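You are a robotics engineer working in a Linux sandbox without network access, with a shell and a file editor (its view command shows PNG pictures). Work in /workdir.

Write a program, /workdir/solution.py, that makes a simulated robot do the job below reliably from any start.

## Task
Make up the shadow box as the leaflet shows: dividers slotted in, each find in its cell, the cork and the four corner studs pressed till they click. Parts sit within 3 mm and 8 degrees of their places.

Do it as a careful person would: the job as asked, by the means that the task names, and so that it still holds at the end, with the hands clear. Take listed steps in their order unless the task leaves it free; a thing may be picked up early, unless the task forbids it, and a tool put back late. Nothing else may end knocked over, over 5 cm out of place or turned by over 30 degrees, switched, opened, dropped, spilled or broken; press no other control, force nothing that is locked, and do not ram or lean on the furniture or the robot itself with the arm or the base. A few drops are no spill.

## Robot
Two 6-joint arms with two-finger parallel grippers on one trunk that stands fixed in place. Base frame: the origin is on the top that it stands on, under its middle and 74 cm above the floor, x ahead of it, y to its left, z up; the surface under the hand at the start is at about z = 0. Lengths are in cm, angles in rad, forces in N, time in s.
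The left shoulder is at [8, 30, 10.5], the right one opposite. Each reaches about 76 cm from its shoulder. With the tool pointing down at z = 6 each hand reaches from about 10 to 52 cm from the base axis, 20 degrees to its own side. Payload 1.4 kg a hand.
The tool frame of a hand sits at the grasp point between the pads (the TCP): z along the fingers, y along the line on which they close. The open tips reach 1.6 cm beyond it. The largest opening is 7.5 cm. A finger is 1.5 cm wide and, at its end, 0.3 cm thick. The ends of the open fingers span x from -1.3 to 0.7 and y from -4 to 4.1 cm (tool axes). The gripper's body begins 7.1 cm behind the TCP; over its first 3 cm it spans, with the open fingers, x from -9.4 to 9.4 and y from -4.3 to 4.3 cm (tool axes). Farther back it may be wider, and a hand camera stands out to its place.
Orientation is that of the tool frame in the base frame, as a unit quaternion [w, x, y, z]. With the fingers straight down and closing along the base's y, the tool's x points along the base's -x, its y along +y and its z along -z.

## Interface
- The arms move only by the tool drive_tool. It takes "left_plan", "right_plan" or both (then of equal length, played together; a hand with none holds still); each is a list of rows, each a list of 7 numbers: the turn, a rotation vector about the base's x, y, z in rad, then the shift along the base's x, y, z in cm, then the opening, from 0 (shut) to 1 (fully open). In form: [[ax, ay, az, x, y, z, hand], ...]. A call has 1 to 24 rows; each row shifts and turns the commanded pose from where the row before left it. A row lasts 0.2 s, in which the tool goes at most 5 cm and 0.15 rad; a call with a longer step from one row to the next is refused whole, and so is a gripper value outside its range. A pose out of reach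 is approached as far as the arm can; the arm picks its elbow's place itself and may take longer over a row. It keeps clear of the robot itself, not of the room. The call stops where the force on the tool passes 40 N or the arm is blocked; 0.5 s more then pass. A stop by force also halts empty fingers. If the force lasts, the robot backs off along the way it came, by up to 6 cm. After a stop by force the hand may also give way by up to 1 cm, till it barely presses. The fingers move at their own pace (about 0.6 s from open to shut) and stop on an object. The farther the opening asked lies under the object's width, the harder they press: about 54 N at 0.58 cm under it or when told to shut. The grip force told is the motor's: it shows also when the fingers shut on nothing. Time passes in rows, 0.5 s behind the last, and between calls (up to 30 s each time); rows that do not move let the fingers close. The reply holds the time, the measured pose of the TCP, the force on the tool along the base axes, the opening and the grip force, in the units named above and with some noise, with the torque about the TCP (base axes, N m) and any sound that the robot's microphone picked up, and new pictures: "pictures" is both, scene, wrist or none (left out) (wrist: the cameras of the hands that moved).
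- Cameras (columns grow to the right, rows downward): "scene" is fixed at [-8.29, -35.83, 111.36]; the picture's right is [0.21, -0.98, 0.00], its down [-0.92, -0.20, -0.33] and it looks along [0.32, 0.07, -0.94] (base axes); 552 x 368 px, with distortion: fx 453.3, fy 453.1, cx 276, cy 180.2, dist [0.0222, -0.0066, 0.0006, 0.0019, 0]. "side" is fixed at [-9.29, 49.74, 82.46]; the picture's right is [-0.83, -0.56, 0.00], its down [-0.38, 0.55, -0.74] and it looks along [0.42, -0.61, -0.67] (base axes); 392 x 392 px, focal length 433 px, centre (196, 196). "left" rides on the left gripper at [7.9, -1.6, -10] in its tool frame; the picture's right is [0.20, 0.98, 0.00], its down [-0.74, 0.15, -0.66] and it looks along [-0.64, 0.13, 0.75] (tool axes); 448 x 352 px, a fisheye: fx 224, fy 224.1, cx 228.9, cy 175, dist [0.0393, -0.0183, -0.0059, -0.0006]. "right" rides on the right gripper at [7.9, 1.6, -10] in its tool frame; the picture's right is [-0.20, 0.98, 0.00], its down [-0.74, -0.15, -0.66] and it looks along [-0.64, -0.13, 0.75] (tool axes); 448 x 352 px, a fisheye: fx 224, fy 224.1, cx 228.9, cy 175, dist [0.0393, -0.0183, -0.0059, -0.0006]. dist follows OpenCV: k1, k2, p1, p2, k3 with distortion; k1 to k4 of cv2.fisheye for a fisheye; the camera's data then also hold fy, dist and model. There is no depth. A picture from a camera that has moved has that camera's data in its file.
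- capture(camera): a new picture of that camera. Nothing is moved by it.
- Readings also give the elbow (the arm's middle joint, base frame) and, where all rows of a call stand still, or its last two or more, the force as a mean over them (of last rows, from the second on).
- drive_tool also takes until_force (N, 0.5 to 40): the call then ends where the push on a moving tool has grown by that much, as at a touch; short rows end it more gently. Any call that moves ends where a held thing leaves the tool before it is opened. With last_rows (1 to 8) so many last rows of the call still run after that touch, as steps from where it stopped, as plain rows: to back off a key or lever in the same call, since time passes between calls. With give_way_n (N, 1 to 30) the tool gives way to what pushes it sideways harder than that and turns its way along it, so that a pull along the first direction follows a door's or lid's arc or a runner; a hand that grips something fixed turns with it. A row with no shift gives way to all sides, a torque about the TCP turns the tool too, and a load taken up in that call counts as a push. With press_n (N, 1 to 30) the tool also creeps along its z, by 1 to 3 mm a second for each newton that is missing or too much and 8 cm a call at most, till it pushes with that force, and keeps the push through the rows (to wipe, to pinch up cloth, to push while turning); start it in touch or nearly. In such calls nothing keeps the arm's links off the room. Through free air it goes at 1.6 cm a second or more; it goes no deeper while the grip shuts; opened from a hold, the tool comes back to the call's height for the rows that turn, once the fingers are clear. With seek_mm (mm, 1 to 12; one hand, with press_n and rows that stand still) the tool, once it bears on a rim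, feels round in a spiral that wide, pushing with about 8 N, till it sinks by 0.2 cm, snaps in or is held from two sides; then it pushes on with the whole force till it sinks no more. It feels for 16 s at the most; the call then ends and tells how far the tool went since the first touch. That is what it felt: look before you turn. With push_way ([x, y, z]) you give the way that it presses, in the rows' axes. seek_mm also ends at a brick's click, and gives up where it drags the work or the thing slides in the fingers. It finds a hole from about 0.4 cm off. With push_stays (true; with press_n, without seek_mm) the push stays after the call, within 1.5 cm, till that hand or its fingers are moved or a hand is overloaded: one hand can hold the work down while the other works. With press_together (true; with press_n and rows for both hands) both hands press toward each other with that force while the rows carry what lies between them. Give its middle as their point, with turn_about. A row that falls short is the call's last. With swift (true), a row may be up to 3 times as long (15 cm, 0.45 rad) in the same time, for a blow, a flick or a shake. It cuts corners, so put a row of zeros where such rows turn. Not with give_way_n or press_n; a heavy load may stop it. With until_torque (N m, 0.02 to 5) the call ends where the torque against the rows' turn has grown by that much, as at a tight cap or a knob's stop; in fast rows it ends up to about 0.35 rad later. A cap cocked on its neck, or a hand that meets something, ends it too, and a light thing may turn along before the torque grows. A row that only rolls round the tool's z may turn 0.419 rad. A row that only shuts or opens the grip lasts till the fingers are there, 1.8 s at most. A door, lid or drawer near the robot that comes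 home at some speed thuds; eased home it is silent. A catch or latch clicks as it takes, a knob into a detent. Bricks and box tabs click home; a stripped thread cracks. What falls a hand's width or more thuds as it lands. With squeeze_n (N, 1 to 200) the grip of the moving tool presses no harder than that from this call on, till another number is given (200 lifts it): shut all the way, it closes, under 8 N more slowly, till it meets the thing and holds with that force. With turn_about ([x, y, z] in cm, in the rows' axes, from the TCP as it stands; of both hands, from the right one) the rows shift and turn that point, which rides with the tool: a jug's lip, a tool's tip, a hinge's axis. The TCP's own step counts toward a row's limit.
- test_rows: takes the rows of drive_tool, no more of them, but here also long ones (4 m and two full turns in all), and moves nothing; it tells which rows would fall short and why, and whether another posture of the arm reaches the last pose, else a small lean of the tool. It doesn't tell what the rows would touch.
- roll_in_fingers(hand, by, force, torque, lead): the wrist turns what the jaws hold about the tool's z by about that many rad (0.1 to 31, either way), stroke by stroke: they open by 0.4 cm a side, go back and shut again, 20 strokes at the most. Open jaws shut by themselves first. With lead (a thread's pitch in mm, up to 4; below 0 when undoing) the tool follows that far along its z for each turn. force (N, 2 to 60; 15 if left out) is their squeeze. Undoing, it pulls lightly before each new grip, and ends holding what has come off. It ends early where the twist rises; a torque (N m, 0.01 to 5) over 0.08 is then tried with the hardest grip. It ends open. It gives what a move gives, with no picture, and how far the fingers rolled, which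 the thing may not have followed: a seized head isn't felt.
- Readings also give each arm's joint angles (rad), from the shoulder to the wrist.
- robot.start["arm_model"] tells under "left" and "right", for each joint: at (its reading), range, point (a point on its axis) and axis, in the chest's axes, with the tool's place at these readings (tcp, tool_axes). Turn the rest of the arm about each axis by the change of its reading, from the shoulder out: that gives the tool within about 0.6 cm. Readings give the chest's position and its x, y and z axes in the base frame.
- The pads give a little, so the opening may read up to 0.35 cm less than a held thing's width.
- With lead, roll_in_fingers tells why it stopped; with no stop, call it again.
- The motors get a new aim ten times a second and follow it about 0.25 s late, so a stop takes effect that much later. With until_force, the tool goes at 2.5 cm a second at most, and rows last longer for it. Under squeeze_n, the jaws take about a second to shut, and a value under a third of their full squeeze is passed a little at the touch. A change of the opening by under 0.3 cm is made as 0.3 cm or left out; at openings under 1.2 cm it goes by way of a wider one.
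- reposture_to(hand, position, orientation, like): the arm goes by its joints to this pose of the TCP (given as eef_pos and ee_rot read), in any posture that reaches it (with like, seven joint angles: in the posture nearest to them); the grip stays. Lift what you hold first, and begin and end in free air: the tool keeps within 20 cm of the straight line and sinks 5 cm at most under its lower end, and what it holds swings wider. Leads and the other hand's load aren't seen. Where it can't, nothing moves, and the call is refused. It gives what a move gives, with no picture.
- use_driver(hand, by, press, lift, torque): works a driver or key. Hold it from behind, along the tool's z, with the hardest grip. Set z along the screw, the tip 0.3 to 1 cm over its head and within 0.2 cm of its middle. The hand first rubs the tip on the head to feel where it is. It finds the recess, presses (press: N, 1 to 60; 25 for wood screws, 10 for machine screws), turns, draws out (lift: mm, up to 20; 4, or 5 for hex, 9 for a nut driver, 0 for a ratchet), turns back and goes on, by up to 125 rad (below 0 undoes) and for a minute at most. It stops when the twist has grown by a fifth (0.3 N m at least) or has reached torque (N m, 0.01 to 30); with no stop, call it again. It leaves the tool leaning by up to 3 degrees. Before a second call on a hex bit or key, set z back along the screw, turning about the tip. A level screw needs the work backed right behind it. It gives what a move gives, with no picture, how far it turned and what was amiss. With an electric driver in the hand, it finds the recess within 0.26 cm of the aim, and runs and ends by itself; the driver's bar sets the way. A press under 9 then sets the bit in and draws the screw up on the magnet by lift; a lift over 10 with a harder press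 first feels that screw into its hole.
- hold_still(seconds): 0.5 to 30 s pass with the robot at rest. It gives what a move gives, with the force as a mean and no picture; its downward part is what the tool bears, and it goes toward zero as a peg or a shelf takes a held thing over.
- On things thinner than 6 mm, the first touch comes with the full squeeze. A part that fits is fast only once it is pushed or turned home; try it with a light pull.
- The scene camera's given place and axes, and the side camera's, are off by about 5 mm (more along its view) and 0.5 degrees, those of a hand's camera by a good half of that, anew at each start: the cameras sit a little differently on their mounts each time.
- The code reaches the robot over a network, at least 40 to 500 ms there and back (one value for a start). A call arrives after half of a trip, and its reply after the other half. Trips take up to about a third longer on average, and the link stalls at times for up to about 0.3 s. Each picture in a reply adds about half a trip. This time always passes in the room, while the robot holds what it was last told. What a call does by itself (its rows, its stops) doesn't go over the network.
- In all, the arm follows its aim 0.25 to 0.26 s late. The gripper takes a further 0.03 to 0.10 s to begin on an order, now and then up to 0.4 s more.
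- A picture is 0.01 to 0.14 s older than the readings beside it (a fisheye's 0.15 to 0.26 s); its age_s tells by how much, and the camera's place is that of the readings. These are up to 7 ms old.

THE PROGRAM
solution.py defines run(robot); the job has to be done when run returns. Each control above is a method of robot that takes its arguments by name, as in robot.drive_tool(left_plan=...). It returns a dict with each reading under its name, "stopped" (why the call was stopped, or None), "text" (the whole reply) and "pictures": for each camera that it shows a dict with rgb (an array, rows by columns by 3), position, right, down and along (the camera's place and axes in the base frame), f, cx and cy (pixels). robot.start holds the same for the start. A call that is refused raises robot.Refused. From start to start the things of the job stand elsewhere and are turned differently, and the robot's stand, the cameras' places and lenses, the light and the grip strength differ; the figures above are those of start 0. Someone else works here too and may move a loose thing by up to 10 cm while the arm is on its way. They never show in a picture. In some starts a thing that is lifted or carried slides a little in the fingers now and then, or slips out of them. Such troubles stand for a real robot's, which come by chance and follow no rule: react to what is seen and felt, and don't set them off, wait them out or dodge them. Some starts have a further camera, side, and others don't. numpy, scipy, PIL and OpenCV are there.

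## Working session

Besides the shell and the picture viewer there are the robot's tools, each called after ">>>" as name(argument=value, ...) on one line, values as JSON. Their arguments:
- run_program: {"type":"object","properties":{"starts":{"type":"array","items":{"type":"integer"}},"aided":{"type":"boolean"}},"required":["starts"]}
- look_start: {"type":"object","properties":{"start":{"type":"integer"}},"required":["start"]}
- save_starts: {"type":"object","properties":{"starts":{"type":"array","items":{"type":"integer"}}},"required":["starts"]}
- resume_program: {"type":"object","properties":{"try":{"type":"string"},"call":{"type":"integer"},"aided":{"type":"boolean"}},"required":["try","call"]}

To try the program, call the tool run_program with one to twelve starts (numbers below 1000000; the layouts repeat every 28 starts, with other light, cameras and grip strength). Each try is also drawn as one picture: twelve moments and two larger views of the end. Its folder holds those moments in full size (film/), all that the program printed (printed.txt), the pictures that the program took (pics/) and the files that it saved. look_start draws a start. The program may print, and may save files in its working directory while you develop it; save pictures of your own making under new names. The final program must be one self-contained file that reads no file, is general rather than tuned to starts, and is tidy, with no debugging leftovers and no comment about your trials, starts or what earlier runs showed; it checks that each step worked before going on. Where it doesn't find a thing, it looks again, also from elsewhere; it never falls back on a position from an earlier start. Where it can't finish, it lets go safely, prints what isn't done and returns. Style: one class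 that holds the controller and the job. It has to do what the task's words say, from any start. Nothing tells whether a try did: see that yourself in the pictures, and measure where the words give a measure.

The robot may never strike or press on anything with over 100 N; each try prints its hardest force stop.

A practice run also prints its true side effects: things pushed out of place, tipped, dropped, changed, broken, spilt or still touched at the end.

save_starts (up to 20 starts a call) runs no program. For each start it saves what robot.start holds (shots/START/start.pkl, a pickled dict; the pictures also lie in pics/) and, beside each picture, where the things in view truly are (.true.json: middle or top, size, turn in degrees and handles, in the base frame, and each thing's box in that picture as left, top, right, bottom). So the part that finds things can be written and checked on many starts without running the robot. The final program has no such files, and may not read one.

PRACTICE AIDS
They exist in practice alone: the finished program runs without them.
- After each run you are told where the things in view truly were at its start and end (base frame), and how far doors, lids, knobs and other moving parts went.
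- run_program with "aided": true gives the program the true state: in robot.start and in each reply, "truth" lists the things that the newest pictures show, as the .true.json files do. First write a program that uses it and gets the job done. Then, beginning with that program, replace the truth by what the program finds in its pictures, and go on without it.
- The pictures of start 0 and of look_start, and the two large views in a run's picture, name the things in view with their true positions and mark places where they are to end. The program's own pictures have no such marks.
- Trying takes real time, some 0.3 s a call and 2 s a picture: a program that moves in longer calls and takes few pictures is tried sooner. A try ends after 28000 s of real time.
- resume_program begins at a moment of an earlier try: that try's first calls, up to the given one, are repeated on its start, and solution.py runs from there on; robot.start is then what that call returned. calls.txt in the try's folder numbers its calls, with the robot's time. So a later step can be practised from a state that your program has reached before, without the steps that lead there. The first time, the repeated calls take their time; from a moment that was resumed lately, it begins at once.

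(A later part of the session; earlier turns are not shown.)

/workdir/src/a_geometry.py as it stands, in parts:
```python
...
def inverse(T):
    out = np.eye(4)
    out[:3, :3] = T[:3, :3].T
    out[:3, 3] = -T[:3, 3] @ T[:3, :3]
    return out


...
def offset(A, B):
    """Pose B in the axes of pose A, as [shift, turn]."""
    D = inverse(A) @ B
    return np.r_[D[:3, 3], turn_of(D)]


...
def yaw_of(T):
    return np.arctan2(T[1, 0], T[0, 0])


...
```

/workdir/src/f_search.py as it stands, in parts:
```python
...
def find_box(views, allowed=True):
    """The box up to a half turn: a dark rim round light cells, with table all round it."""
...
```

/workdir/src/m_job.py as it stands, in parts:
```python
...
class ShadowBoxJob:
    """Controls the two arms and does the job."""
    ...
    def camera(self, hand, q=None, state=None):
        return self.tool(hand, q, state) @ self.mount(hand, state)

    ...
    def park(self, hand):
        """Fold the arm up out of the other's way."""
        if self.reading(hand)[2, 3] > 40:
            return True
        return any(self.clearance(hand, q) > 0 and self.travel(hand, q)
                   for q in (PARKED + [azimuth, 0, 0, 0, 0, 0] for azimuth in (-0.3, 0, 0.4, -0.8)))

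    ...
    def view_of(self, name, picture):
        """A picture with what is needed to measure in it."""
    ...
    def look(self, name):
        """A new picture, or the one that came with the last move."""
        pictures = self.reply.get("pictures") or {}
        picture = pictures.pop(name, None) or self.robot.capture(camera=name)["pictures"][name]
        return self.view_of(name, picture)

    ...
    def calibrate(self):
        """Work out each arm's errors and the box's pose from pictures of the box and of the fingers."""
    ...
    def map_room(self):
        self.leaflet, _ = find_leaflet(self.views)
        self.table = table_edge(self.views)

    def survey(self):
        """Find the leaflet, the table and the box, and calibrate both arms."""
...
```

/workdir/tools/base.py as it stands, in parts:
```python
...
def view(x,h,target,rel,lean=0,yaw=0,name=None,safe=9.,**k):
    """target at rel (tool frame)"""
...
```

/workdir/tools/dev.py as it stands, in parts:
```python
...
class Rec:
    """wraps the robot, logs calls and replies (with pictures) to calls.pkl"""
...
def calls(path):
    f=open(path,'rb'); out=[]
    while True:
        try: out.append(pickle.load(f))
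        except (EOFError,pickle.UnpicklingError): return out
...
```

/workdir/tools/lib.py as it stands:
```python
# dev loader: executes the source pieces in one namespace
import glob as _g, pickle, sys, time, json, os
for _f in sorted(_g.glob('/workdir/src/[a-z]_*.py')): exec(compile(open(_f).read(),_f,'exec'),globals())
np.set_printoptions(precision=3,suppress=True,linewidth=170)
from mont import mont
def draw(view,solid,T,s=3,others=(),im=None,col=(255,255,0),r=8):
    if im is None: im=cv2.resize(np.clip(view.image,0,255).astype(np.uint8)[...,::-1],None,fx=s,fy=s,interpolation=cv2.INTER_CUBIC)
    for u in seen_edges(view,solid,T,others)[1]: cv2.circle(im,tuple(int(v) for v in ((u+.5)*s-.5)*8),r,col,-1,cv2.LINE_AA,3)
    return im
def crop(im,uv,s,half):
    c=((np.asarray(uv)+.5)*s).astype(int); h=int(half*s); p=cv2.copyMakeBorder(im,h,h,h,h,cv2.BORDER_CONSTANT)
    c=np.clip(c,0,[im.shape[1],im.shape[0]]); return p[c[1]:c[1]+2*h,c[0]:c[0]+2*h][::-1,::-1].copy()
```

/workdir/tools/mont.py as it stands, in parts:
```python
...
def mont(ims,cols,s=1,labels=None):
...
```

```bash
cd /workdir; cat solution.py | head -50; cat tools/bundle.py tools/mont.py
```

```text
import sys; sys.path.insert(0,'/workdir/tools')
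from base import *
def run(robot):
    x=X(robot); s=int(os.getcwd().split('start')[-1]); h='left' if s in(7,35) else 'right'
    p=np.array([32,-30 if h=='right' else 30,10.]); R=tool(0,20,-30)
    x.go(h,p,R); log=[]
    def mv(tag,ps,extra=0,**k):
        P=[(p+np.array(d,float),R) for d in ps]
        x.last=robot.drive_tool(**{h+'_plan':x.rows(h,P)+[[0,0,0,0,0,0,x.op[h]]]*extra},**k); x.cmd[h]=list(P[-1])
        log.append((tag,P[-1],{k:v for k,v in x.last.items() if k not in('pictures','truth')}))
        q,Q=x.pose(h)
        print(tag,x.last['time'],np.array(ps[-1],float)*10,'mm',(q-p)*10,'dq',((np.array(x.last[h+'_joint angles'])[[0,1,3,4,5,6]]-ik(h,*P[-1]))*1e3).round(0),x.last[h+'_force'])
    np.set_printoptions(precision=1)
    if s in(6,7):
        for i in range(5): mv('up',[[0,0,2]]); mv('dn',[[0,0,0]])
        for i in range(3): mv('still',[[0,0,0]])
        for i in range(4): mv('up',[[0,0,2]]); mv('slow',[[0,0,z] for z in(1.5,1,.6,.3,.15,.05,0)])
        for i in range(1,11): mv('z',[[0,0,-.1*i]])
        for i in range(1,9): mv('y',[[0,.05*i,-1]])
        for i in range(1,11): mv('y',[[0,.4-.05*i,-1]])
        pickle.dump(log,open('log.pkl','wb')); return
    np.set_printoptions(precision=2)
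    p=np.array([38,-30,0.]) if h=='right' else np.array([42,33,0.]); R=tool(0)
    x.go(h,[*p[:2],5],R,op=0.2)
    for z in (3,2.4,2.1,1.8,1.5,1.2,.9,.6,.3,0,1,2,3): x.go(h,[*p[:2],z],extra=2)
    r=robot.drive_tool(**{h+'_plan':[[0,0,0,0,0,-.3,.2]]*10},until_force=3); print(r['text'])
    for i in range(2): r=robot.drive_tool(**{h+'_plan':[[0,0,0,0,0,0,.2]]*2}); print(r[h+'_eef_pos'],r[h+'_force'])
    r=robot.drive_tool(**{h+'_plan':[[0,0,0,0,0,0,.2]]*5},press_n=10); print(r['text'])
    for i in range(2): r=robot.drive_tool(**{h+'_plan':[[0,0,0,0,0,0,.2]]*2}); print(r[h+'_eef_pos'],r[h+'_force'])
    for i in range(3): r=robot.drive_tool(**{h+'_plan':[[0,0,0,0,0,1,.2]]*1}); print(r[h+'_eef_pos'],r[h+'_force'])
# generic bundle fit of model parameters; obs: list of Records(view, T(object->camera), prior spread, expected, build(P)->solid, others, group)
from lib import *
def bundle(obs,P,free,reaches,psig=.3,log=True):
    groups=sorted({o.group for o in obs},key=str); nf=len(free); P0=dict(P)
    for reach in reaches:
        N=nf+6*len(groups); A=np.zeros((N,N)); rows=[]
        for o in obs:
            eye=inverse(o.T)[:3,3]; sol=o.build(P); E=edges_of(sol,eye)
            pts,px,nr=seen_edges(o.view,sol,o.T,getattr(o,'others',()))
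            if len(pts)<5: continue
            idx=np.array([np.argmin(abs(E[:,:3]-p).sum(1)) for p in pts])
            m,w=match_edges(o.view,px,nr,reach); J=np.zeros((len(m),N)); g=nf+6*groups.index(o.group)
            J[:,g:g+6]=edge_jacobian(o.view.lens,o.T,pts,nr)
            for i,f in enumerate(free):
                for e in (1e-4,-1e-4):
                    E2=edges_of(o.build({**P,f:P[f]+e}),eye)
                    if len(E2)==len(E): break
                J[:,i]=((project(o.view.lens,apply(o.T,E2[idx,:3]))-px)*nr).sum(1)/e
            rows.append((J,m,w)); o.last=(J,m,w)
        J,m,w=(np.concatenate(x) for x in zip(*rows)); x=np.zeros(N); sc=max(.3,reach/4)
        pr=np.r_[np.full(nf,psig**-2),np.zeros(N-nf)]; b0=np.r_[[P0[f]-P[f] for f in free],np.zeros(N-nf)]
        for k,g in enumerate(groups):
            o=next(o for o in obs if o.group==g); pr[nf+6*k:nf+6*k+6]=np.array(o.spread,float)**-2; b0[nf+6*k:nf+6*k+6]=-offset(o.expected,o.T)
        for it in range(6):
            W=w**2/(1+((m-J@x)/(sc if it else 3*sc))**2)/(2*sc)**2; A=J.T@(J*W[:,None])+np.diag(pr); x=np.linalg.solve(A,J.T@(W*m)+pr*b0)
        for i,f in enumerate(free): P[f]+=x[i]
        for o in obs: k=nf+6*groups.index(o.group); o.T=nudged(o.T,x[k:k+6])
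    sd=np.sqrt(np.diag(np.linalg.inv(A)))
    if log: print('res %.2f'%np.median(abs(m-J@x)[w>0]),' '.join(f'{f}={P[f]:.3f}({sd[i]*1e3:.0f})' for i,f in enumerate(free)))
    return P
import sys,cv2,numpy as np
def mont(ims,cols,s=1,labels=None):
    ims=[cv2.imread(i) if isinstance(i,str) else i for i in ims]
    ims=[cv2.resize(i,None,fx=s,fy=s,interpolation=cv2.INTER_CUBIC) if s!=1 else i.copy() for i in ims]
    h=max(i.shape[0] for i in ims); w=max(i.shape[1] for i in ims)
    rows=(len(ims)+cols-1)//cols
    o=np.zeros((rows*h,cols*w,3),np.uint8)
    for k,i in enumerate(ims):
        if labels: cv2.putText(i,str(labels[k]),(4,16),0,0.55,(0,255,255),1,cv2.LINE_AA)
        o[k//cols*h:k//cols*h+i.shape[0],k%cols*w:k%cols*w+i.shape[1]]=i
    return o
if __name__=='__main__':
    a=sys.argv
    cv2.imwrite(a[1],mont(a[4:],int(a[2]),float(a[3]),[x.split('/')[-1][:-4] for x in a[4:]]))
```

View /workdir/start0/pics/000_scene.png

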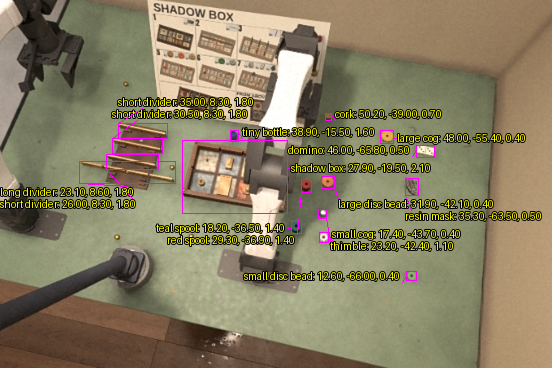

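```bash
cd /workdir; cat > solution.py <<'EOF'
import sys; sys.path.insert(0,'/workdir/tools')
from dev import *
def run(robot):
    r=Rec(robot); job=ShadowBoxJob(r); t=time.process_time()
    counts=job.survey()
    print(counts,'t',job.reply['time'],'cpu',round(time.process_time()-t,1),'views',len(job.views),'box',job.state[BOX_STATE])
    for h in HANDS: job.park(h)
    job.look('scene')
EOF
```

```text
(no output)
```

>>> run_program(starts=[0,1,2,3], aided=true)

```text
start 0: the program ran to its end; ended at 103 s after 25 calls; force stops 0; side effects: none; picture: runs/011_start0/film.png
truly, at the start (base frame, cm): shadow box middle [27.9, -19.5, 2.1], turned -88.0 degrees; red spool middle [29.3, -36.9, 1.4], turned -178.0 degrees; teal spool middle [18.2, -36.5, 1.4], turned -89.0 degrees; tiny bottle middle [38.9, -15.5, 1.6], turned -158.0 degrees; large cog middle [48.0, -55.4, 0.4], turned -138.0 degrees; small cog middle [17.4, -43.7, 0.4], turned -81.0 degrees; large disc bead middle [31.9, -42.1, 0.4], turned 51.0 degrees; small disc bead middle [12.6, -66.0, 0.4], turned -165.0 degrees; domino middle [46.0, -65.8, 0.5], turned 180.0 degrees; resin mask middle [35.3, -63.5, 0.5], turned 118.0 degrees; thimble middle [23.2, -42.4, 1.1], turned -77.0 degrees; long divider middle [23.1, 8.6, 1.8], turned -89.0 degrees; short divider middle [26.0, 8.3, 1.8], turned -90.0 degrees; short divider middle [30.5, 8.3, 1.8], turned -90.0 degrees; short divider middle [35.0, 8.3, 1.8], turned -90.0 degrees; cork middle [50.2, -39.0, 0.7], turned 82.0 degrees
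truly, at the end (base frame, cm): shadow box middle [27.9, -19.5, 2.1], turned -88.0 degrees; red spool middle [29.3, -36.9, 1.4], turned -178.0 degrees; teal spool middle [18.2, -36.5, 1.4], turned -89.0 degrees; tiny bottle middle [38.9, -15.5, 1.6], turned -158.0 degrees; large cog middle [48.0, -55.4, 0.4], turned -138.0 degrees; small cog middle [17.4, -43.7, 0.4], turned -81.0 degrees; large disc bead middle [31.9, -42.1, 0.4], turned 51.0 degrees; small disc bead middle [12.6, -66.0, 0.4], turned -165.0 degrees; domino middle [46.0, -65.8, 0.5], turned 180.0 degrees; resin mask middle [35.3, -63.5, 0.5], turned 118.0 degrees; thimble middle [23.2, -42.4, 1.1], turned -77.0 degrees; long divider middle [23.1, 8.6, 1.8], turned -89.0 degrees; short divider middle [26.0, 8.3, 1.8], turned -90.0 degrees; short divider middle [30.5, 8.3, 1.8], turned -90.0 degrees; short divider middle [35.0, 8.3, 1.8], turned -90.0 degrees; corner stud middle [27.1, -1.9, 0.5], turned -169.0 degrees
{'left': 6, 'right': 9} t 88.9 cpu 12.9 views 21 box [ 27.822 -19.323   4.761  -0.001]

start 1: the program ran to its end; ended at 97 s after 27 calls; force stops 0; side effects: none; picture: runs/011_start1/film.png
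truly, at the start (base frame, cm): shadow box middle [27.8, -9.9, 2.1], turned -92.0 degrees; red spool middle [32.1, -44.3, 1.4], turned 150.0 degrees; teal spool middle [20.8, -27.9, 1.4], turned 121.0 degrees; tiny bottle middle [41.1, 4.2, 1.6], turned -145.0 degrees; large cog middle [31.4, -39.3, 0.4], turned -89.0 degrees; small cog middle [28.6, -50.9, 0.4], turned -105.0 degrees; large disc bead middle [11.4, -44.5, 0.4], turned 68.0 degrees; small disc bead middle [22.2, -35.6, 0.4], turned -174.0 degrees; domino middle [39.5, -9.2, 0.5], turned 63.0 degrees; resin mask middle [41.8, -17.1, 0.5], turned 170.0 degrees; thimble middle [15.9, -6.2, 1.1], turned 158.0 degrees; long divider middle [21.5, 18.3, 1.8], turned -90.0 degrees; short divider middle [26.0, 18.3, 1.8], turned -90.0 degrees; short divider middle [30.5, 18.3, 1.8], turned -90.0 degrees; short divider middle [35.0, 18.3, 1.8], turned -90.0 degrees; cork middle [16.5, -29.9, 0.7], turned -82.0 degrees
truly, at the end (base frame, cm): shadow box middle [27.8, -9.9, 2.1], turned -92.0 degrees; red spool middle [32.1, -44.3, 1.4], turned 150.0 degrees; teal spool middle [20.8, -27.9, 1.4], turned 121.0 degrees; tiny bottle middle [41.1, 4.2, 1.6], turned -145.0 degrees; large cog middle [31.4, -39.3, 0.4], turned -89.0 degrees; small cog middle [28.6, -50.9, 0.4], turned -105.0 degrees; large disc bead middle [11.4, -44.5, 0.4], turned 68.0 degrees; small disc bead middle [22.2, -35.6, 0.4], turned -174.0 degrees; domino middle [39.5, -9.2, 0.5], turned 63.0 degrees; resin mask middle [41.8, -17.1, 0.5], turned 170.0 degrees; thimble middle [15.9, -6.2, 1.1], turned 158.0 degrees; long divider middle [21.5, 18.3, 1.8], turned -90.0 degrees; short divider middle [26.0, 18.3, 1.8], turned -90.0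 degrees; short divider middle [30.5, 18.3, 1.8], turned -90.0 degrees; short divider middle [35.0, 18.3, 1.8], turned -90.0 degrees; cork middle [16.5, -29.9, 0.7], turned -82.0 degrees
{'left': 5, 'right': 6} t 83.9 cpu 11.6 views 23 box [ 27.433 -10.421   4.65   -0.003]

start 2: the program ran to its end; ended at 96 s after 26 calls; force stops 0; side effects: none; picture: runs/011_start2/film.png
truly, at the start (base frame, cm): shadow box middle [28.7, 10.5, 2.1], turned -92.0 degrees; red spool middle [26.5, -32.5, 1.4], turned -137.0 degrees; teal spool middle [50.0, -23.4, 1.4], turned -62.0 degrees; tiny bottle middle [39.7, 2.9, 1.6], turned 103.0 degrees; large cog middle [37.4, -7.5, 0.4], turned 106.0 degrees; small cog middle [40.4, 16.3, 0.4], turned -178.0 degrees; large disc bead middle [31.4, -26.9, 0.4], turned -2.0 degrees; small disc bead middle [30.2, -12.0, 0.4], turned 65.0 degrees; domino middle [5.0, -8.3, 0.5], turned 33.0 degrees; resin mask middle [12.8, -19.1, 0.5], turned -108.0 degrees; thimble middle [15.3, -1.9, 1.1], turned -98.0 degrees; long divider middle [21.5, 38.3, 1.8], turned -90.0 degrees; short divider middle [26.0, 38.3, 1.8], turned -90.0 degrees; short divider middle [30.5, 38.3, 1.8], turned -90.0 degrees; short divider middle [35.0, 38.3, 1.8], turned -90.0 degrees; cork middle [36.4, -23.9, 0.7], turned -25.0 degrees
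truly, at the end (base frame, cm): shadow box middle [28.7, 10.5, 2.1], turned -92.0 degrees; red spool middle [26.5, -32.5, 1.4], turned -137.0 degrees; teal spool middle [50.0, -23.4, 1.4], turned -62.0 degrees; tiny bottle middle [39.7, 2.9, 1.6], turned 103.0 degrees; large cog middle [37.4, -7.5, 0.4], turned 106.0 degrees; small cog middle [40.4, 16.3, 0.4], turned -178.0 degrees; large disc bead middle [31.4, -26.9, 0.4], turned -2.0 degrees; small disc bead middle [30.2, -12.0, 0.4], turned 65.0 degrees; domino middle [5.0, -8.3, 0.5], turned 33.0 degrees; resin mask middle [12.8, -19.1, 0.5], turned -108.0 degrees; thimble middle [15.3, -1.9, 1.1], turned -98.0 degrees; long divider middle [21.5, 38.3, 1.8], turned -90.0 degrees; short divider middle [26.0, 38.3, 1.8], turned -90.0 degrees; short divider middle [30.5, 38.3, 1.8], turned -90.0 degrees; short divider middle [35.0, 38.3, 1.8], turned -90.0 degrees; cork middle [36.4, -23.9, 0.7], turned -25.0 degrees
{'left': 6, 'right': 0} t 85.9 cpu 11.0 views 23 box [27.155 10.191  4.685 -0.003]

start 3: the program ran to its end; ended at 94 s after 25 calls; force stops 0; side effects: none; picture: runs/011_start3/film.png
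truly, at the start (base frame, cm): shadow box middle [27.6, 14.9, 2.1], turned -90.0 degrees; red spool middle [15.5, -5.3, 1.4], turned 179.0 degrees; teal spool middle [36.4, -21.3, 1.4], turned -14.0 degrees; tiny bottle middle [16.0, 9.9, 1.6], turned 37.0 degrees; large cog middle [27.7, -16.5, 0.4], turned -53.0 degrees; small cog middle [8.7, 4.5, 0.4], turned 60.0 degrees; large disc bead middle [31.5, -3.1, 0.4], turned -15.0 degrees; small disc bead middle [14.3, -13.4, 0.4], turned 54.0 degrees; domino middle [5.7, -7.2, 0.5], turned -176.0 degrees; resin mask middle [37.3, -9.8, 0.5], turned 54.0 degrees; thimble middle [50.2, -6.9, 1.1], turned 161.0 degrees; long divider middle [22.9, 43.4, 1.8], turned -86.0 degrees; short divider middle [26.0, 43.3, 1.8], turned -90.0 degrees; short divider middle [30.5, 43.3, 1.8], turned -90.0 degrees; short divider middle [35.0, 43.3, 1.8], turned -90.0 degrees; cork middle [19.3, -22.1, 0.7], turned 24.0 degrees
truly, at the end (base frame, cm): shadow box middle [27.6, 14.9, 2.1], turned -90.0 degrees; red spool middle [15.5, -5.3, 1.4], turned 179.0 degrees; teal spool middle [36.4, -21.3, 1.4], turned -14.0 degrees; tiny bottle middle [16.0, 9.9, 1.6], turned 37.0 degrees; large cog middle [27.7, -16.5, 0.4], turned -53.0 degrees; small cog middle [8.7, 4.5, 0.4], turned 60.0 degrees; large disc bead middle [31.5, -3.1, 0.4], turned -15.0 degrees; small disc bead middle [14.3, -13.4, 0.4], turned 54.0 degrees; domino middle [5.7, -7.2, 0.5], turned -176.0 degrees; resin mask middle [37.3, -9.8, 0.5], turned 54.0 degrees; thimble middle [50.2, -6.9, 1.1], turned 161.0 degrees; long divider middle [22.9, 43.4, 1.8], turned -86.0 degrees; short divider middle [26.0, 43.3, 1.8], turned -90.0 degrees; short divider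 middle [30.5, 43.3, 1.8], turned -90.0 degrees; short divider middle [35.0, 43.3, 1.8], turned -90.0 degrees; cork middle [19.3, -22.1, 0.7], turned 24.0 degrees
{'left': 7, 'right': 5} t 83.2 cpu 11.6 views 22 box [27.893 15.277  4.725 -0.007]
```

```bash
cd /workdir; cat >> tools/dev.py <<'EOF'
class Replay:
    """returns the recorded replies in order, whatever is asked"""
    class Refused(Exception): pass
    def __init__(s,path):
        s.c=calls(path); s.start=s.c[0][2]; s.i=0
    def __getattr__(s,name):
        def call(**k):
            s.i+=1
            assert s.c[s.i][0]==name,(s.i,s.c[s.i][0],name)
            return s.c[s.i][2]
        return call
def load_views(run):
    """a job with all recorded pictures as views (uncalibrated)"""
    R=Replay(f'/workdir/runs/{run}/calls.pkl'); job=ShadowBoxJob(R); job.views=[]
    for i,(name,k,r) in enumerate(R.c):
        if name!='capture': job.reply=r
        for n,p in (r.get('pictures') or {}).items():
            v=job.view_of(n,p); v.call=i; v.name=n; v.truth=r.get('truth'); v.reply=job.reply; job.views.append(v)
    job.calls=R.c
    return job
def bgr(view): return np.clip(view.image,0,255).astype(np.uint8)[...,::-1].copy()
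EOF
cat > /tmp/t1.py <<'EOF'
import sys; sys.path.insert(0,'/workdir/tools')
from dev import *
job=load_views(sys.argv[1])
for c in job.calls[:3]: print(c[0],{k:v for k,v in c[2].items() if 'chest' in k or k=='truth'})
ims=[bgr(v)[::-1,::-1].copy() if v.hand else cv2.resize(bgr(v),(448,352)) for v in job.views]
cv2.imwrite('/workdir/v/a.png',mont(ims,5,0.8,[f'{i} {v.name}' for i,v in enumerate(job.views)]))
EOF
python /tmp/t1.py 011_start2
```

```text
start {'chest position': [-0.0, 0.02, 10.51], 'chest axes': [[1.0, 0.0, 0.0], [0.0, 1.0, 0.0], [0.0, 0.0, 1.0]], 'truth': [{'name': 'shadow box', 'centre': [28.7, 10.5, 2.1], 'size': [25.8, 14.4, 4.1], 'yaw': -92.0, 'tilt': 0, 'foot_top_z': [0.0, 4.1]}, {'name': 'red spool', 'centre': [26.5, -32.5, 1.4], 'size': [2.4, 2.3, 2.8], 'yaw': -137.0, 'tilt': 0, 'foot_top_z': [0.0, 2.8]}, {'name': 'teal spool', 'centre': [50.0, -23.4, 1.4], 'size': [2.4, 2.3, 2.8], 'yaw': -62.0, 'tilt': 0, 'foot_top_z': [0.0, 2.8]}, {'name': 'tiny bottle', 'centre': [39.7, 2.9, 1.6], 'size': [2.0, 2.0, 3.1], 'yaw': 103.0, 'tilt': 0, 'foot_top_z': [0.0, 3.1]}, {'name': 'large cog', 'centre': [37.4, -7.5, 0.4], 'size': [3.4, 3.4, 0.8], 'yaw': 106.0, 'tilt': 0, 'foot_top_z': [0.0, 0.8]}, {'name': 'small cog', 'centre': [40.4, 16.3, 0.4], 'size': [2.3, 2.3, 0.8], 'yaw': -178.0, 'tilt': 0, 'foot_top_z': [0.0, 0.8]}, {'name': 'large disc bead', 'centre': [31.4, -26.9, 0.4], 'size': [3.0, 3.0, 0.8], 'yaw': -2.0, 'tilt': 0, 'foot_top_z': [0.0, 0.8]}, {'name': 'small disc bead', 'centre': [30.2, -12.0, 0.4], 'size': [2.1, 2.1, 0.8], 'yaw': 65.0, 'tilt': 0, 'foot_top_z': [0.0, 0.8]}, {'name': 'domino', 'centre': [5.0, -8.3, 0.5], 'size': [2.2, 4.4, 0.9], 'yaw': 33.0, 'tilt': 0, 'foot_top_z': [0.0, 0.9]}, {'name': 'resin mask', 'centre': [12.8, -19.1, 0.5],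 'size': [3.1, 4.6, 0.9], 'yaw': -108.0, 'tilt': 0, 'foot_top_z': [0.0, 0.9]}, {'name': 'thimble', 'centre': [15.3, -1.9, 1.1], 'size': [1.8, 1.7, 2.2], 'yaw': -98.0, 'tilt': 0, 'foot_top_z': [0.0, 2.2]}, {'name': 'long divider', 'centre': [21.5, 38.3, 1.8], 'size': [24.3, 0.4, 2.6], 'yaw': -90.0, 'tilt': 0, 'foot_top_z': [0.5, 3.1]}, {'name': 'short divider', 'centre': [26.0, 38.3, 1.8], 'size': [12.9, 0.4, 2.6], 'yaw': -90.0, 'tilt': 0, 'foot_top_z': [0.5, 3.1]}, {'name': 'short divider', 'centre': [30.5, 38.3, 1.8], 'size': [12.9, 0.4, 2.6], 'yaw': -90.0, 'tilt': 0, 'foot_top_z': [0.5, 3.1]}, {'name': 'short divider', 'centre': [35.0, 38.3, 1.8], 'size': [12.9, 0.4, 2.6], 'yaw': -90.0, 'tilt': 0, 'foot_top_z': [0.5, 3.1]}, {'name': 'cork', 'centre': [36.4, -23.9, 0.7], 'size': [1.6, 1.6, 1.4], 'yaw': -25.0, 'tilt': 0, 'foot_top_z': [0.0, 1.4]}]}
drive_tool {'chest position': [-0.0, 0.02, 10.51], 'chest axes': [[1.0, 0.0, 0.0], [0.0, 1.0, 0.0], [0.0, 0.0, 1.0]], 'truth': [{'name': 'shadow box', 'centre': [28.7, 10.5, 2.1], 'size': [25.8, 14.4, 4.1], 'yaw': -92.0, 'tilt': 0, 'foot_top_z': [0.0, 4.1]}, {'name': 'red spool', 'centre': [26.5, -32.5, 1.4], 'size': [2.4, 2.3, 2.8], 'yaw': -137.0, 'tilt': 0, 'foot_top_z': [0.0, 2.8]}, {'name': 'teal spool', 'centre': [50.0, -23.4, 1.4], 'size': [2.4, 2.3, 2.8], 'yaw': -62.0, 'tilt': 0, 'foot_top_z': [0.0, 2.8]}, {'name': 'tiny bottle', 'centre': [39.7, 2.9, 1.6], 'size': [2.0, 2.0, 3.1], 'yaw': 103.0, 'tilt': 0, 'foot_top_z': [0.0, 3.1]}, {'name': 'large cog', 'centre': [37.4, -7.5, 0.4], 'size': [3.4, 3.4, 0.8], 'yaw': 106.0, 'tilt': 0, 'foot_top_z': [0.0, 0.8]}, {'name': 'small cog', 'centre': [40.4, 16.3, 0.4], 'size': [2.3, 2.3, 0.8], 'yaw': -178.0, 'tilt': 0, 'foot_top_z': [0.0, 0.8]}, {'name': 'large disc bead', 'centre':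 [31.4, -26.9, 0.4], 'size': [3.0, 3.0, 0.8], 'yaw': -2.0, 'tilt': 0, 'foot_top_z': [0.0, 0.8]}, {'name': 'small disc bead', 'centre': [30.2, -12.0, 0.4], 'size': [2.1, 2.1, 0.8], 'yaw': 65.0, 'tilt': 0, 'foot_top_z': [0.0, 0.8]}, {'name': 'domino', 'centre': [5.0, -8.3, 0.5], 'size': [2.2, 4.4, 0.9], 'yaw': 33.0, 'tilt': 0, 'foot_top_z': [0.0, 0.9]}, {'name': 'resin mask', 'centre': [12.8, -19.1, 0.5], 'size': [3.1, 4.6, 0.9], 'yaw': -108.0, 'tilt': 0, 'foot_top_z': [0.0, 0.9]}, {'name': 'thimble', 'centre': [15.3, -1.9, 1.1], 'size': [1.8, 1.7, 2.2], 'yaw': -98.0, 'tilt': 0, 'foot_top_z': [0.0, 2.2]}, {'name': 'long divider', 'centre': [21.5, 38.3, 1.8], 'size': [24.3, 0.4, 2.6], 'yaw': -90.0, 'tilt': 0, 'foot_top_z': [0.5, 3.1]}, {'name': 'short divider', 'centre': [26.0, 38.3, 1.8], 'size': [12.9, 0.4, 2.6], 'yaw': -90.0, 'tilt': 0, 'foot_top_z': [0.5, 3.1]}, {'name': 'short divider', 'centre': [30.5, 38.3, 1.8], 'size': [12.9, 0.4, 2.6], 'yaw': -90.0, 'tilt': 0, 'foot_top_z': [0.5, 3.1]}, {'name': 'short divider', 'centre': [35.0, 38.3, 1.8], 'size': [12.9, 0.4, 2.6], 'yaw': -90.0, 'tilt': 0, 'foot_top_z': [0.5, 3.1]}, {'name': 'cork', 'centre': [36.4, -23.9, 0.7], 'size': [1.6, 1.6, 1.4], 'yaw': -25.0, 'tilt': 0, 'foot_top_z': [0.0, 1.4]}]}
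drive_tool {'chest position': [-0.0, 0.02, 10.51], 'chest axes': [[1.0, 0.0, 0.0], [0.0, 1.0, 0.0], [0.0, 0.0, 1.0]], 'truth': [{'name': 'shadow box', 'centre': [28.7, 10.5, 2.1], 'size': [25.8, 14.4, 4.1], 'yaw': -92.0, 'tilt': 0, 'foot_top_z': [0.0, 4.1]}, {'name': 'red spool', 'centre': [26.5, -32.5, 1.4], 'size': [2.4, 2.3, 2.8], 'yaw': -137.0, 'tilt': 0, 'foot_top_z': [0.0, 2.8]}, {'name': 'teal spool', 'centre': [50.0, -23.4, 1.4], 'size': [2.4, 2.3, 2.8], 'yaw': -62.0, 'tilt': 0, 'foot_top_z': [0.0, 2.8]}, {'name': 'tiny bottle', 'centre': [39.7, 2.9, 1.6], 'size': [2.0, 2.0, 3.1], 'yaw': 103.0, 'tilt': 0, 'foot_top_z': [0.0, 3.1]}, {'name': 'large cog', 'centre': [37.4, -7.5, 0.4], 'size': [3.4, 3.4, 0.8], 'yaw': 106.0, 'tilt': 0, 'foot_top_z': [0.0, 0.8]}, {'name': 'small cog', 'centre': [40.4, 16.3, 0.4], 'size': [2.3, 2.3, 0.8], 'yaw': -178.0, 'tilt': 0, 'foot_top_z': [0.0, 0.8]}, {'name': 'large disc bead', 'centre': [31.4, -26.9, 0.4], 'size': [3.0, 3.0, 0.8], 'yaw': -2.0, 'tilt': 0, 'foot_top_z': [0.0, 0.8]}, {'name': 'small disc bead', 'centre': [30.2, -12.0, 0.4], 'size': [2.1, 2.1, 0.8], 'yaw': 65.0, 'tilt': 0, 'foot_top_z': [0.0, 0.8]}, {'name': 'domino', 'centre': [5.0, -8.3, 0.5], 'size': [2.2, 4.4, 0.9], 'yaw': 33.0, 'tilt': 0, 'foot_top_z': [0.0, 0.9]}, {'name': 'resin mask', 'centre': [12.8, -19.1, 0.5], 'size': [3.1, 4.6, 0.9], 'yaw': -108.0, 'tilt': 0, 'foot_top_z': [0.0, 0.9]}, {'name': 'thimble', 'centre': [15.3, -1.9, 1.1], 'size': [1.8, 1.7, 2.2], 'yaw': -98.0, 'tilt': 0, 'foot_top_z': [0.0, 2.2]}, {'name': 'long divider', 'centre': [21.5, 38.3, 1.8], 'size': [24.3, 0.4, 2.6], 'yaw': -90.0, 'tilt': 0, 'foot_top_z': [0.5, 3.1]}, {'name': 'short divider', 'centre': [26.0, 38.3, 1.8], 'size': [12.9, 0.4, 2.6], 'yaw': -90.0, 'tilt': 0, 'foot_top_z':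 [0.5, 3.1]}, {'name': 'short divider', 'centre': [30.5, 38.3, 1.8], 'size': [12.9, 0.4, 2.6], 'yaw': -90.0, 'tilt': 0, 'foot_top_z': [0.5, 3.1]}, {'name': 'short divider', 'centre': [35.0, 38.3, 1.8], 'size': [12.9, 0.4, 2.6], 'yaw': -90.0, 'tilt': 0, 'foot_top_z': [0.5, 3.1]}, {'name': 'cork', 'centre': [36.4, -23.9, 0.7], 'size': [1.6, 1.6, 1.4], 'yaw': -25.0, 'tilt': 0, 'foot_top_z': [0.0, 1.4]}]}
```

View /workdir/v/a.png

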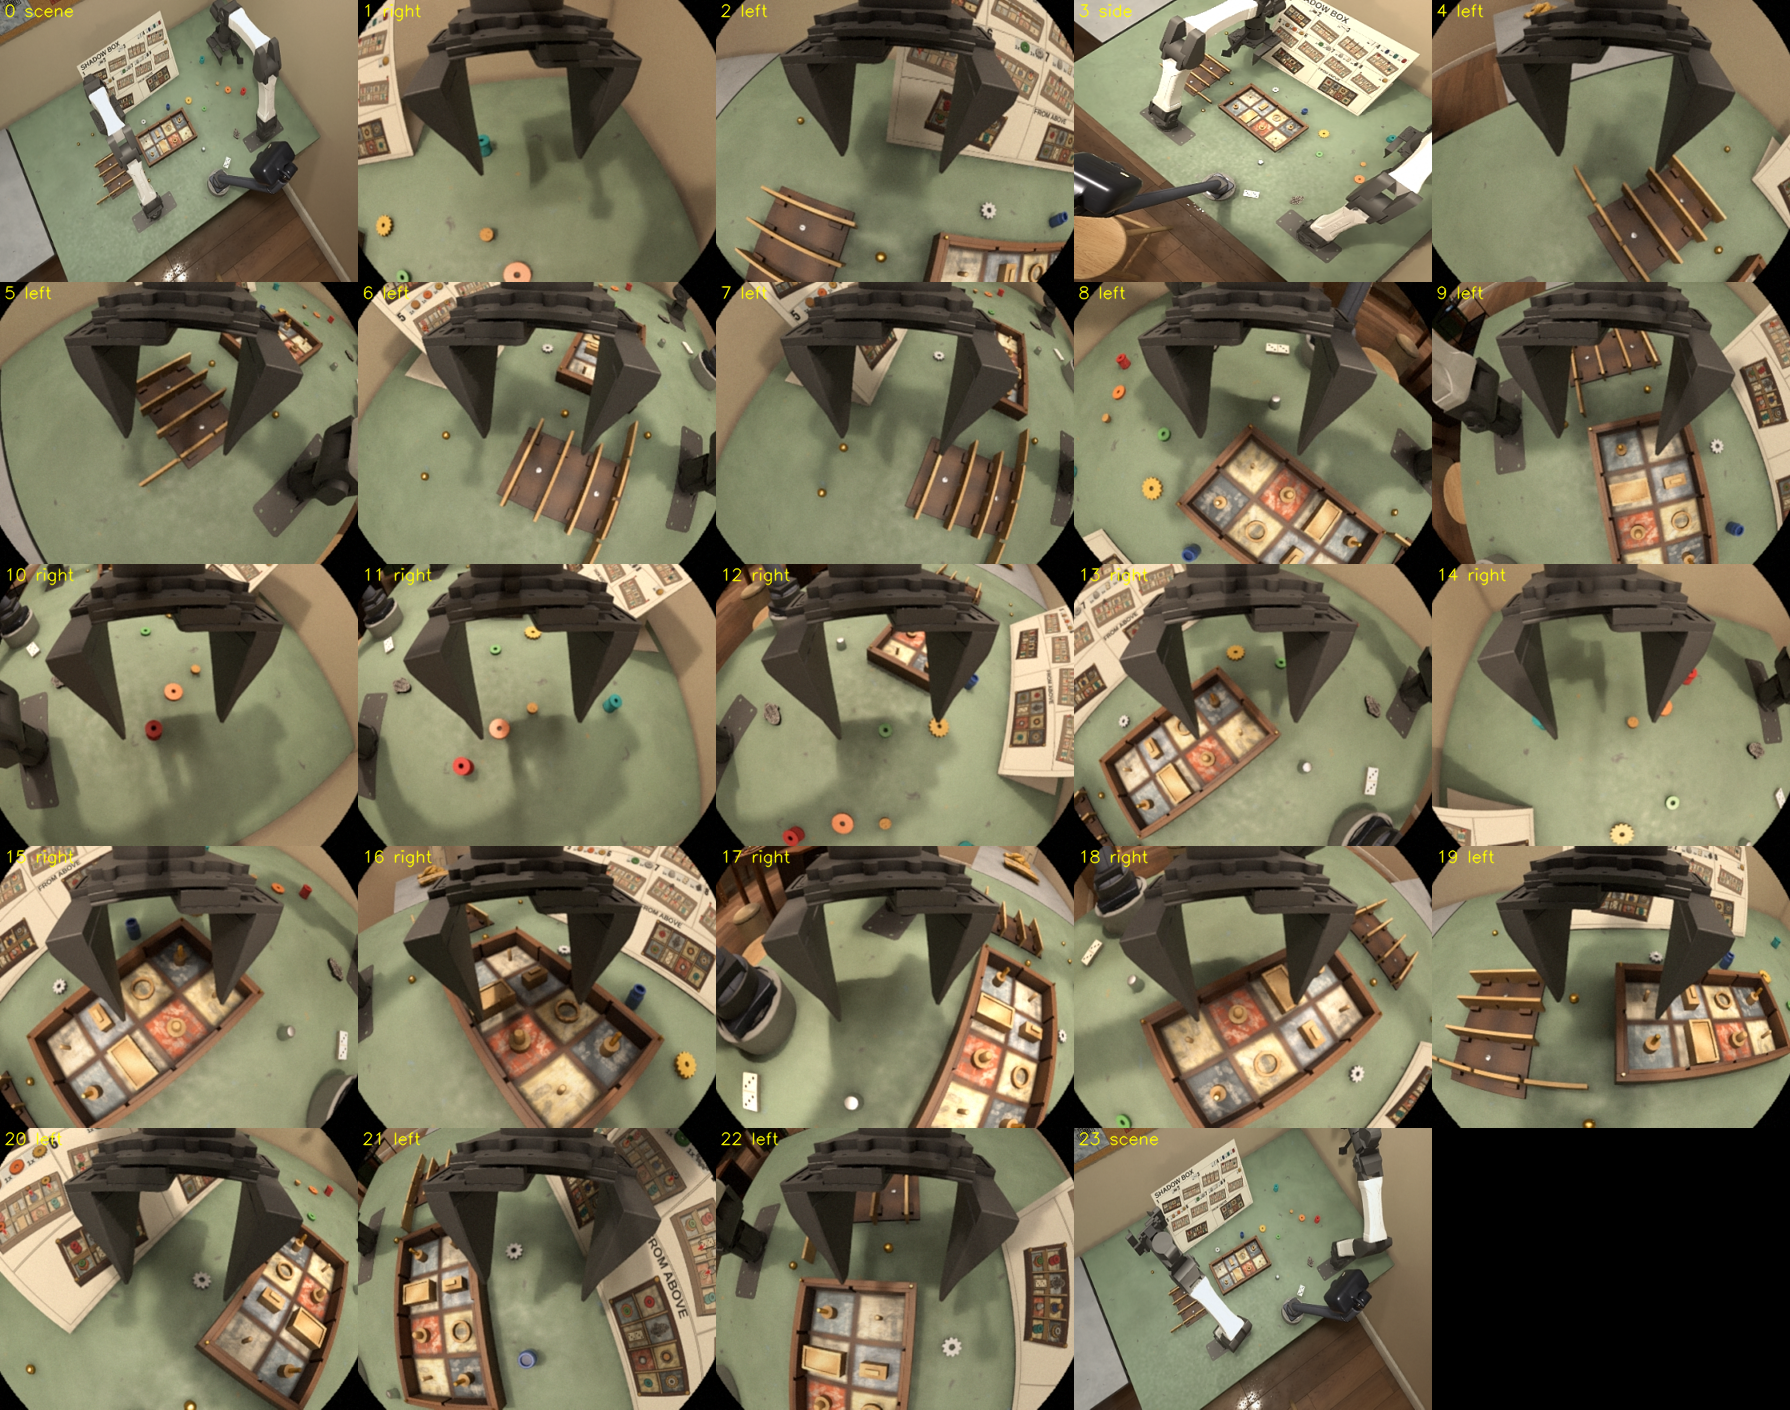

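```bash
cd /workdir; cat > /tmp/t2.py <<'EOF'
import sys; sys.path.insert(0,'/workdir/tools')
from dev import *
job=load_views(sys.argv[1]); job.views=job.views[:-1]
job.map_room(); box,_=find_box(job.views); job.state[BOX_STATE]=*box[:2,3],yaw_of(box),0
print('coarse',job.state[BOX_STATE])
ims=[];lab=[]
old=job.fit_box
def spy(view,**k):
    f=old(view,**k)
    guess=inverse(job.camera(view.hand,view.q))@job.box()
    print(job.views.index(view) if 0 else [i for i,v in enumerate(job.views) if v is view],view.hand,k,'share %.2f count %.0f'%(f.share,f.count),offset(guess,f.pose))
    if not k:
        im=draw(view,BOX,guess,1,col=(0,0,255),r=6); draw(view,BOX,f.pose,1,im=im,r=6); ims.append(im[::-1,::-1].copy()); lab.append('%s %.2f'%(view.hand,f.share))
    return f
job.fit_box=spy
print(job.calibrate()); print(job.state)
cv2.imwrite('/workdir/v/a.png',mont(ims[4:20],4,1,lab[4:20]))
EOF
python /tmp/t2.py 011_start2
```

```text
coarse [29.    11.     1.536  0.   ]
[13] right {'flipped': True} share 0.36 count 277 [ 0.246 -0.432 -1.129  0.092 -0.018  3.078]
[13] right {} share 0.30 count 234 [-0.263 -0.502 -2.715 -0.006  0.126 -0.063]
[15] right {'flipped': True} share 0.39 count 301 [-0.571  0.068 -0.047  0.082 -0.111  3.077]
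[15] right {} share 0.31 count 236 [-0.002 -0.132 -0.357  0.07   0.014 -0.036]
[18] right {'flipped': True} share 0.23 count 155 [ 0.453 -0.347 -1.454 -0.17  -0.024  3.117]
[18] right {} share 0.24 count 164 [ 0.341  0.178 -0.112 -0.006 -0.005  0.111]
[21] left {'flipped': True} share 0.81 count 598 [-0.28  -0.123 -1.299 -0.043  0.128  3.105]
[21] left {} share 0.64 count 463 [-0.284 -0.12  -1.315 -0.081 -0.028 -0.034]
[13] right {} share 0.38 count 288 [-0.277  0.465 -1.2   -0.003 -0.062 -0.062]
[15] right {} share 0.40 count 308 [ 0.574 -0.064 -0.057 -0.071 -0.053 -0.062]
[18] right {} share 0.27 count 184 [-0.391  0.579 -0.597  0.09  -0.009 -0.05 ]
[21] left {} share 0.81 count 597 [ 0.28   0.123 -1.299  0.082  0.028 -0.034]
[17] right {} share 0.27 count 207 [-0.712  0.913 -0.965 -0.063 -0.011  0.033]
[9] left {} share 0.74 count 480 [-0.006 -0.154 -0.023 -0.01   0.002 -0.001]
[8] left {} share 0.76 count 523 [ 0.116  0.148  0.247  0.003 -0.009 -0.005]
[20] left {} share 0.83 count 611 [ 0.002 -0.217  0.009 -0.005 -0.005 -0.005]
[16] right {} share 0.26 count 187 [ 0.387  0.388 -0.527  0.025 -0.049 -0.011]
[19] left {} share 0.84 count 601 [ 0.073 -0.127 -0.116 -0.004 -0.003 -0.004]
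[22] left {} share 0.78 count 400 [-0.025 -0.031 -0.024  0.001  0.001  0.001]
[13] right {} share 0.36 count 286 [ 0.821  1.867 -1.995 -0.088 -0.007 -0.068]
[15] right {} share 0.23 count 177 [ 0.496  0.414 -0.969  0.033 -0.079  0.071]
[18] right {} share 0.24 count 168 [ 0.45   0.821 -0.402 -0.026 -0.055  0.003]
[17] right {} share 0.24 count 178 [-0.304  0.904 -0.763 -0.088 -0.019  0.034]
[16] right {} share 0.26 count 186 [ 0.378  0.39  -0.53   0.024 -0.049 -0.011]
{'left': 6, 'right': 0}
[-0.02  -0.007  0.009  0.045 -0.054  0.021  0.008  0.005  0.01   0.004 -0.018 -0.123  0.112 -0.     0.004  0.001  0.     0.     0.     0.     0.     0.     0.     0.
  0.     0.    -0.102  0.046  0.064 -0.    -0.001 -0.001 27.155 10.191  4.685 -0.003]
```

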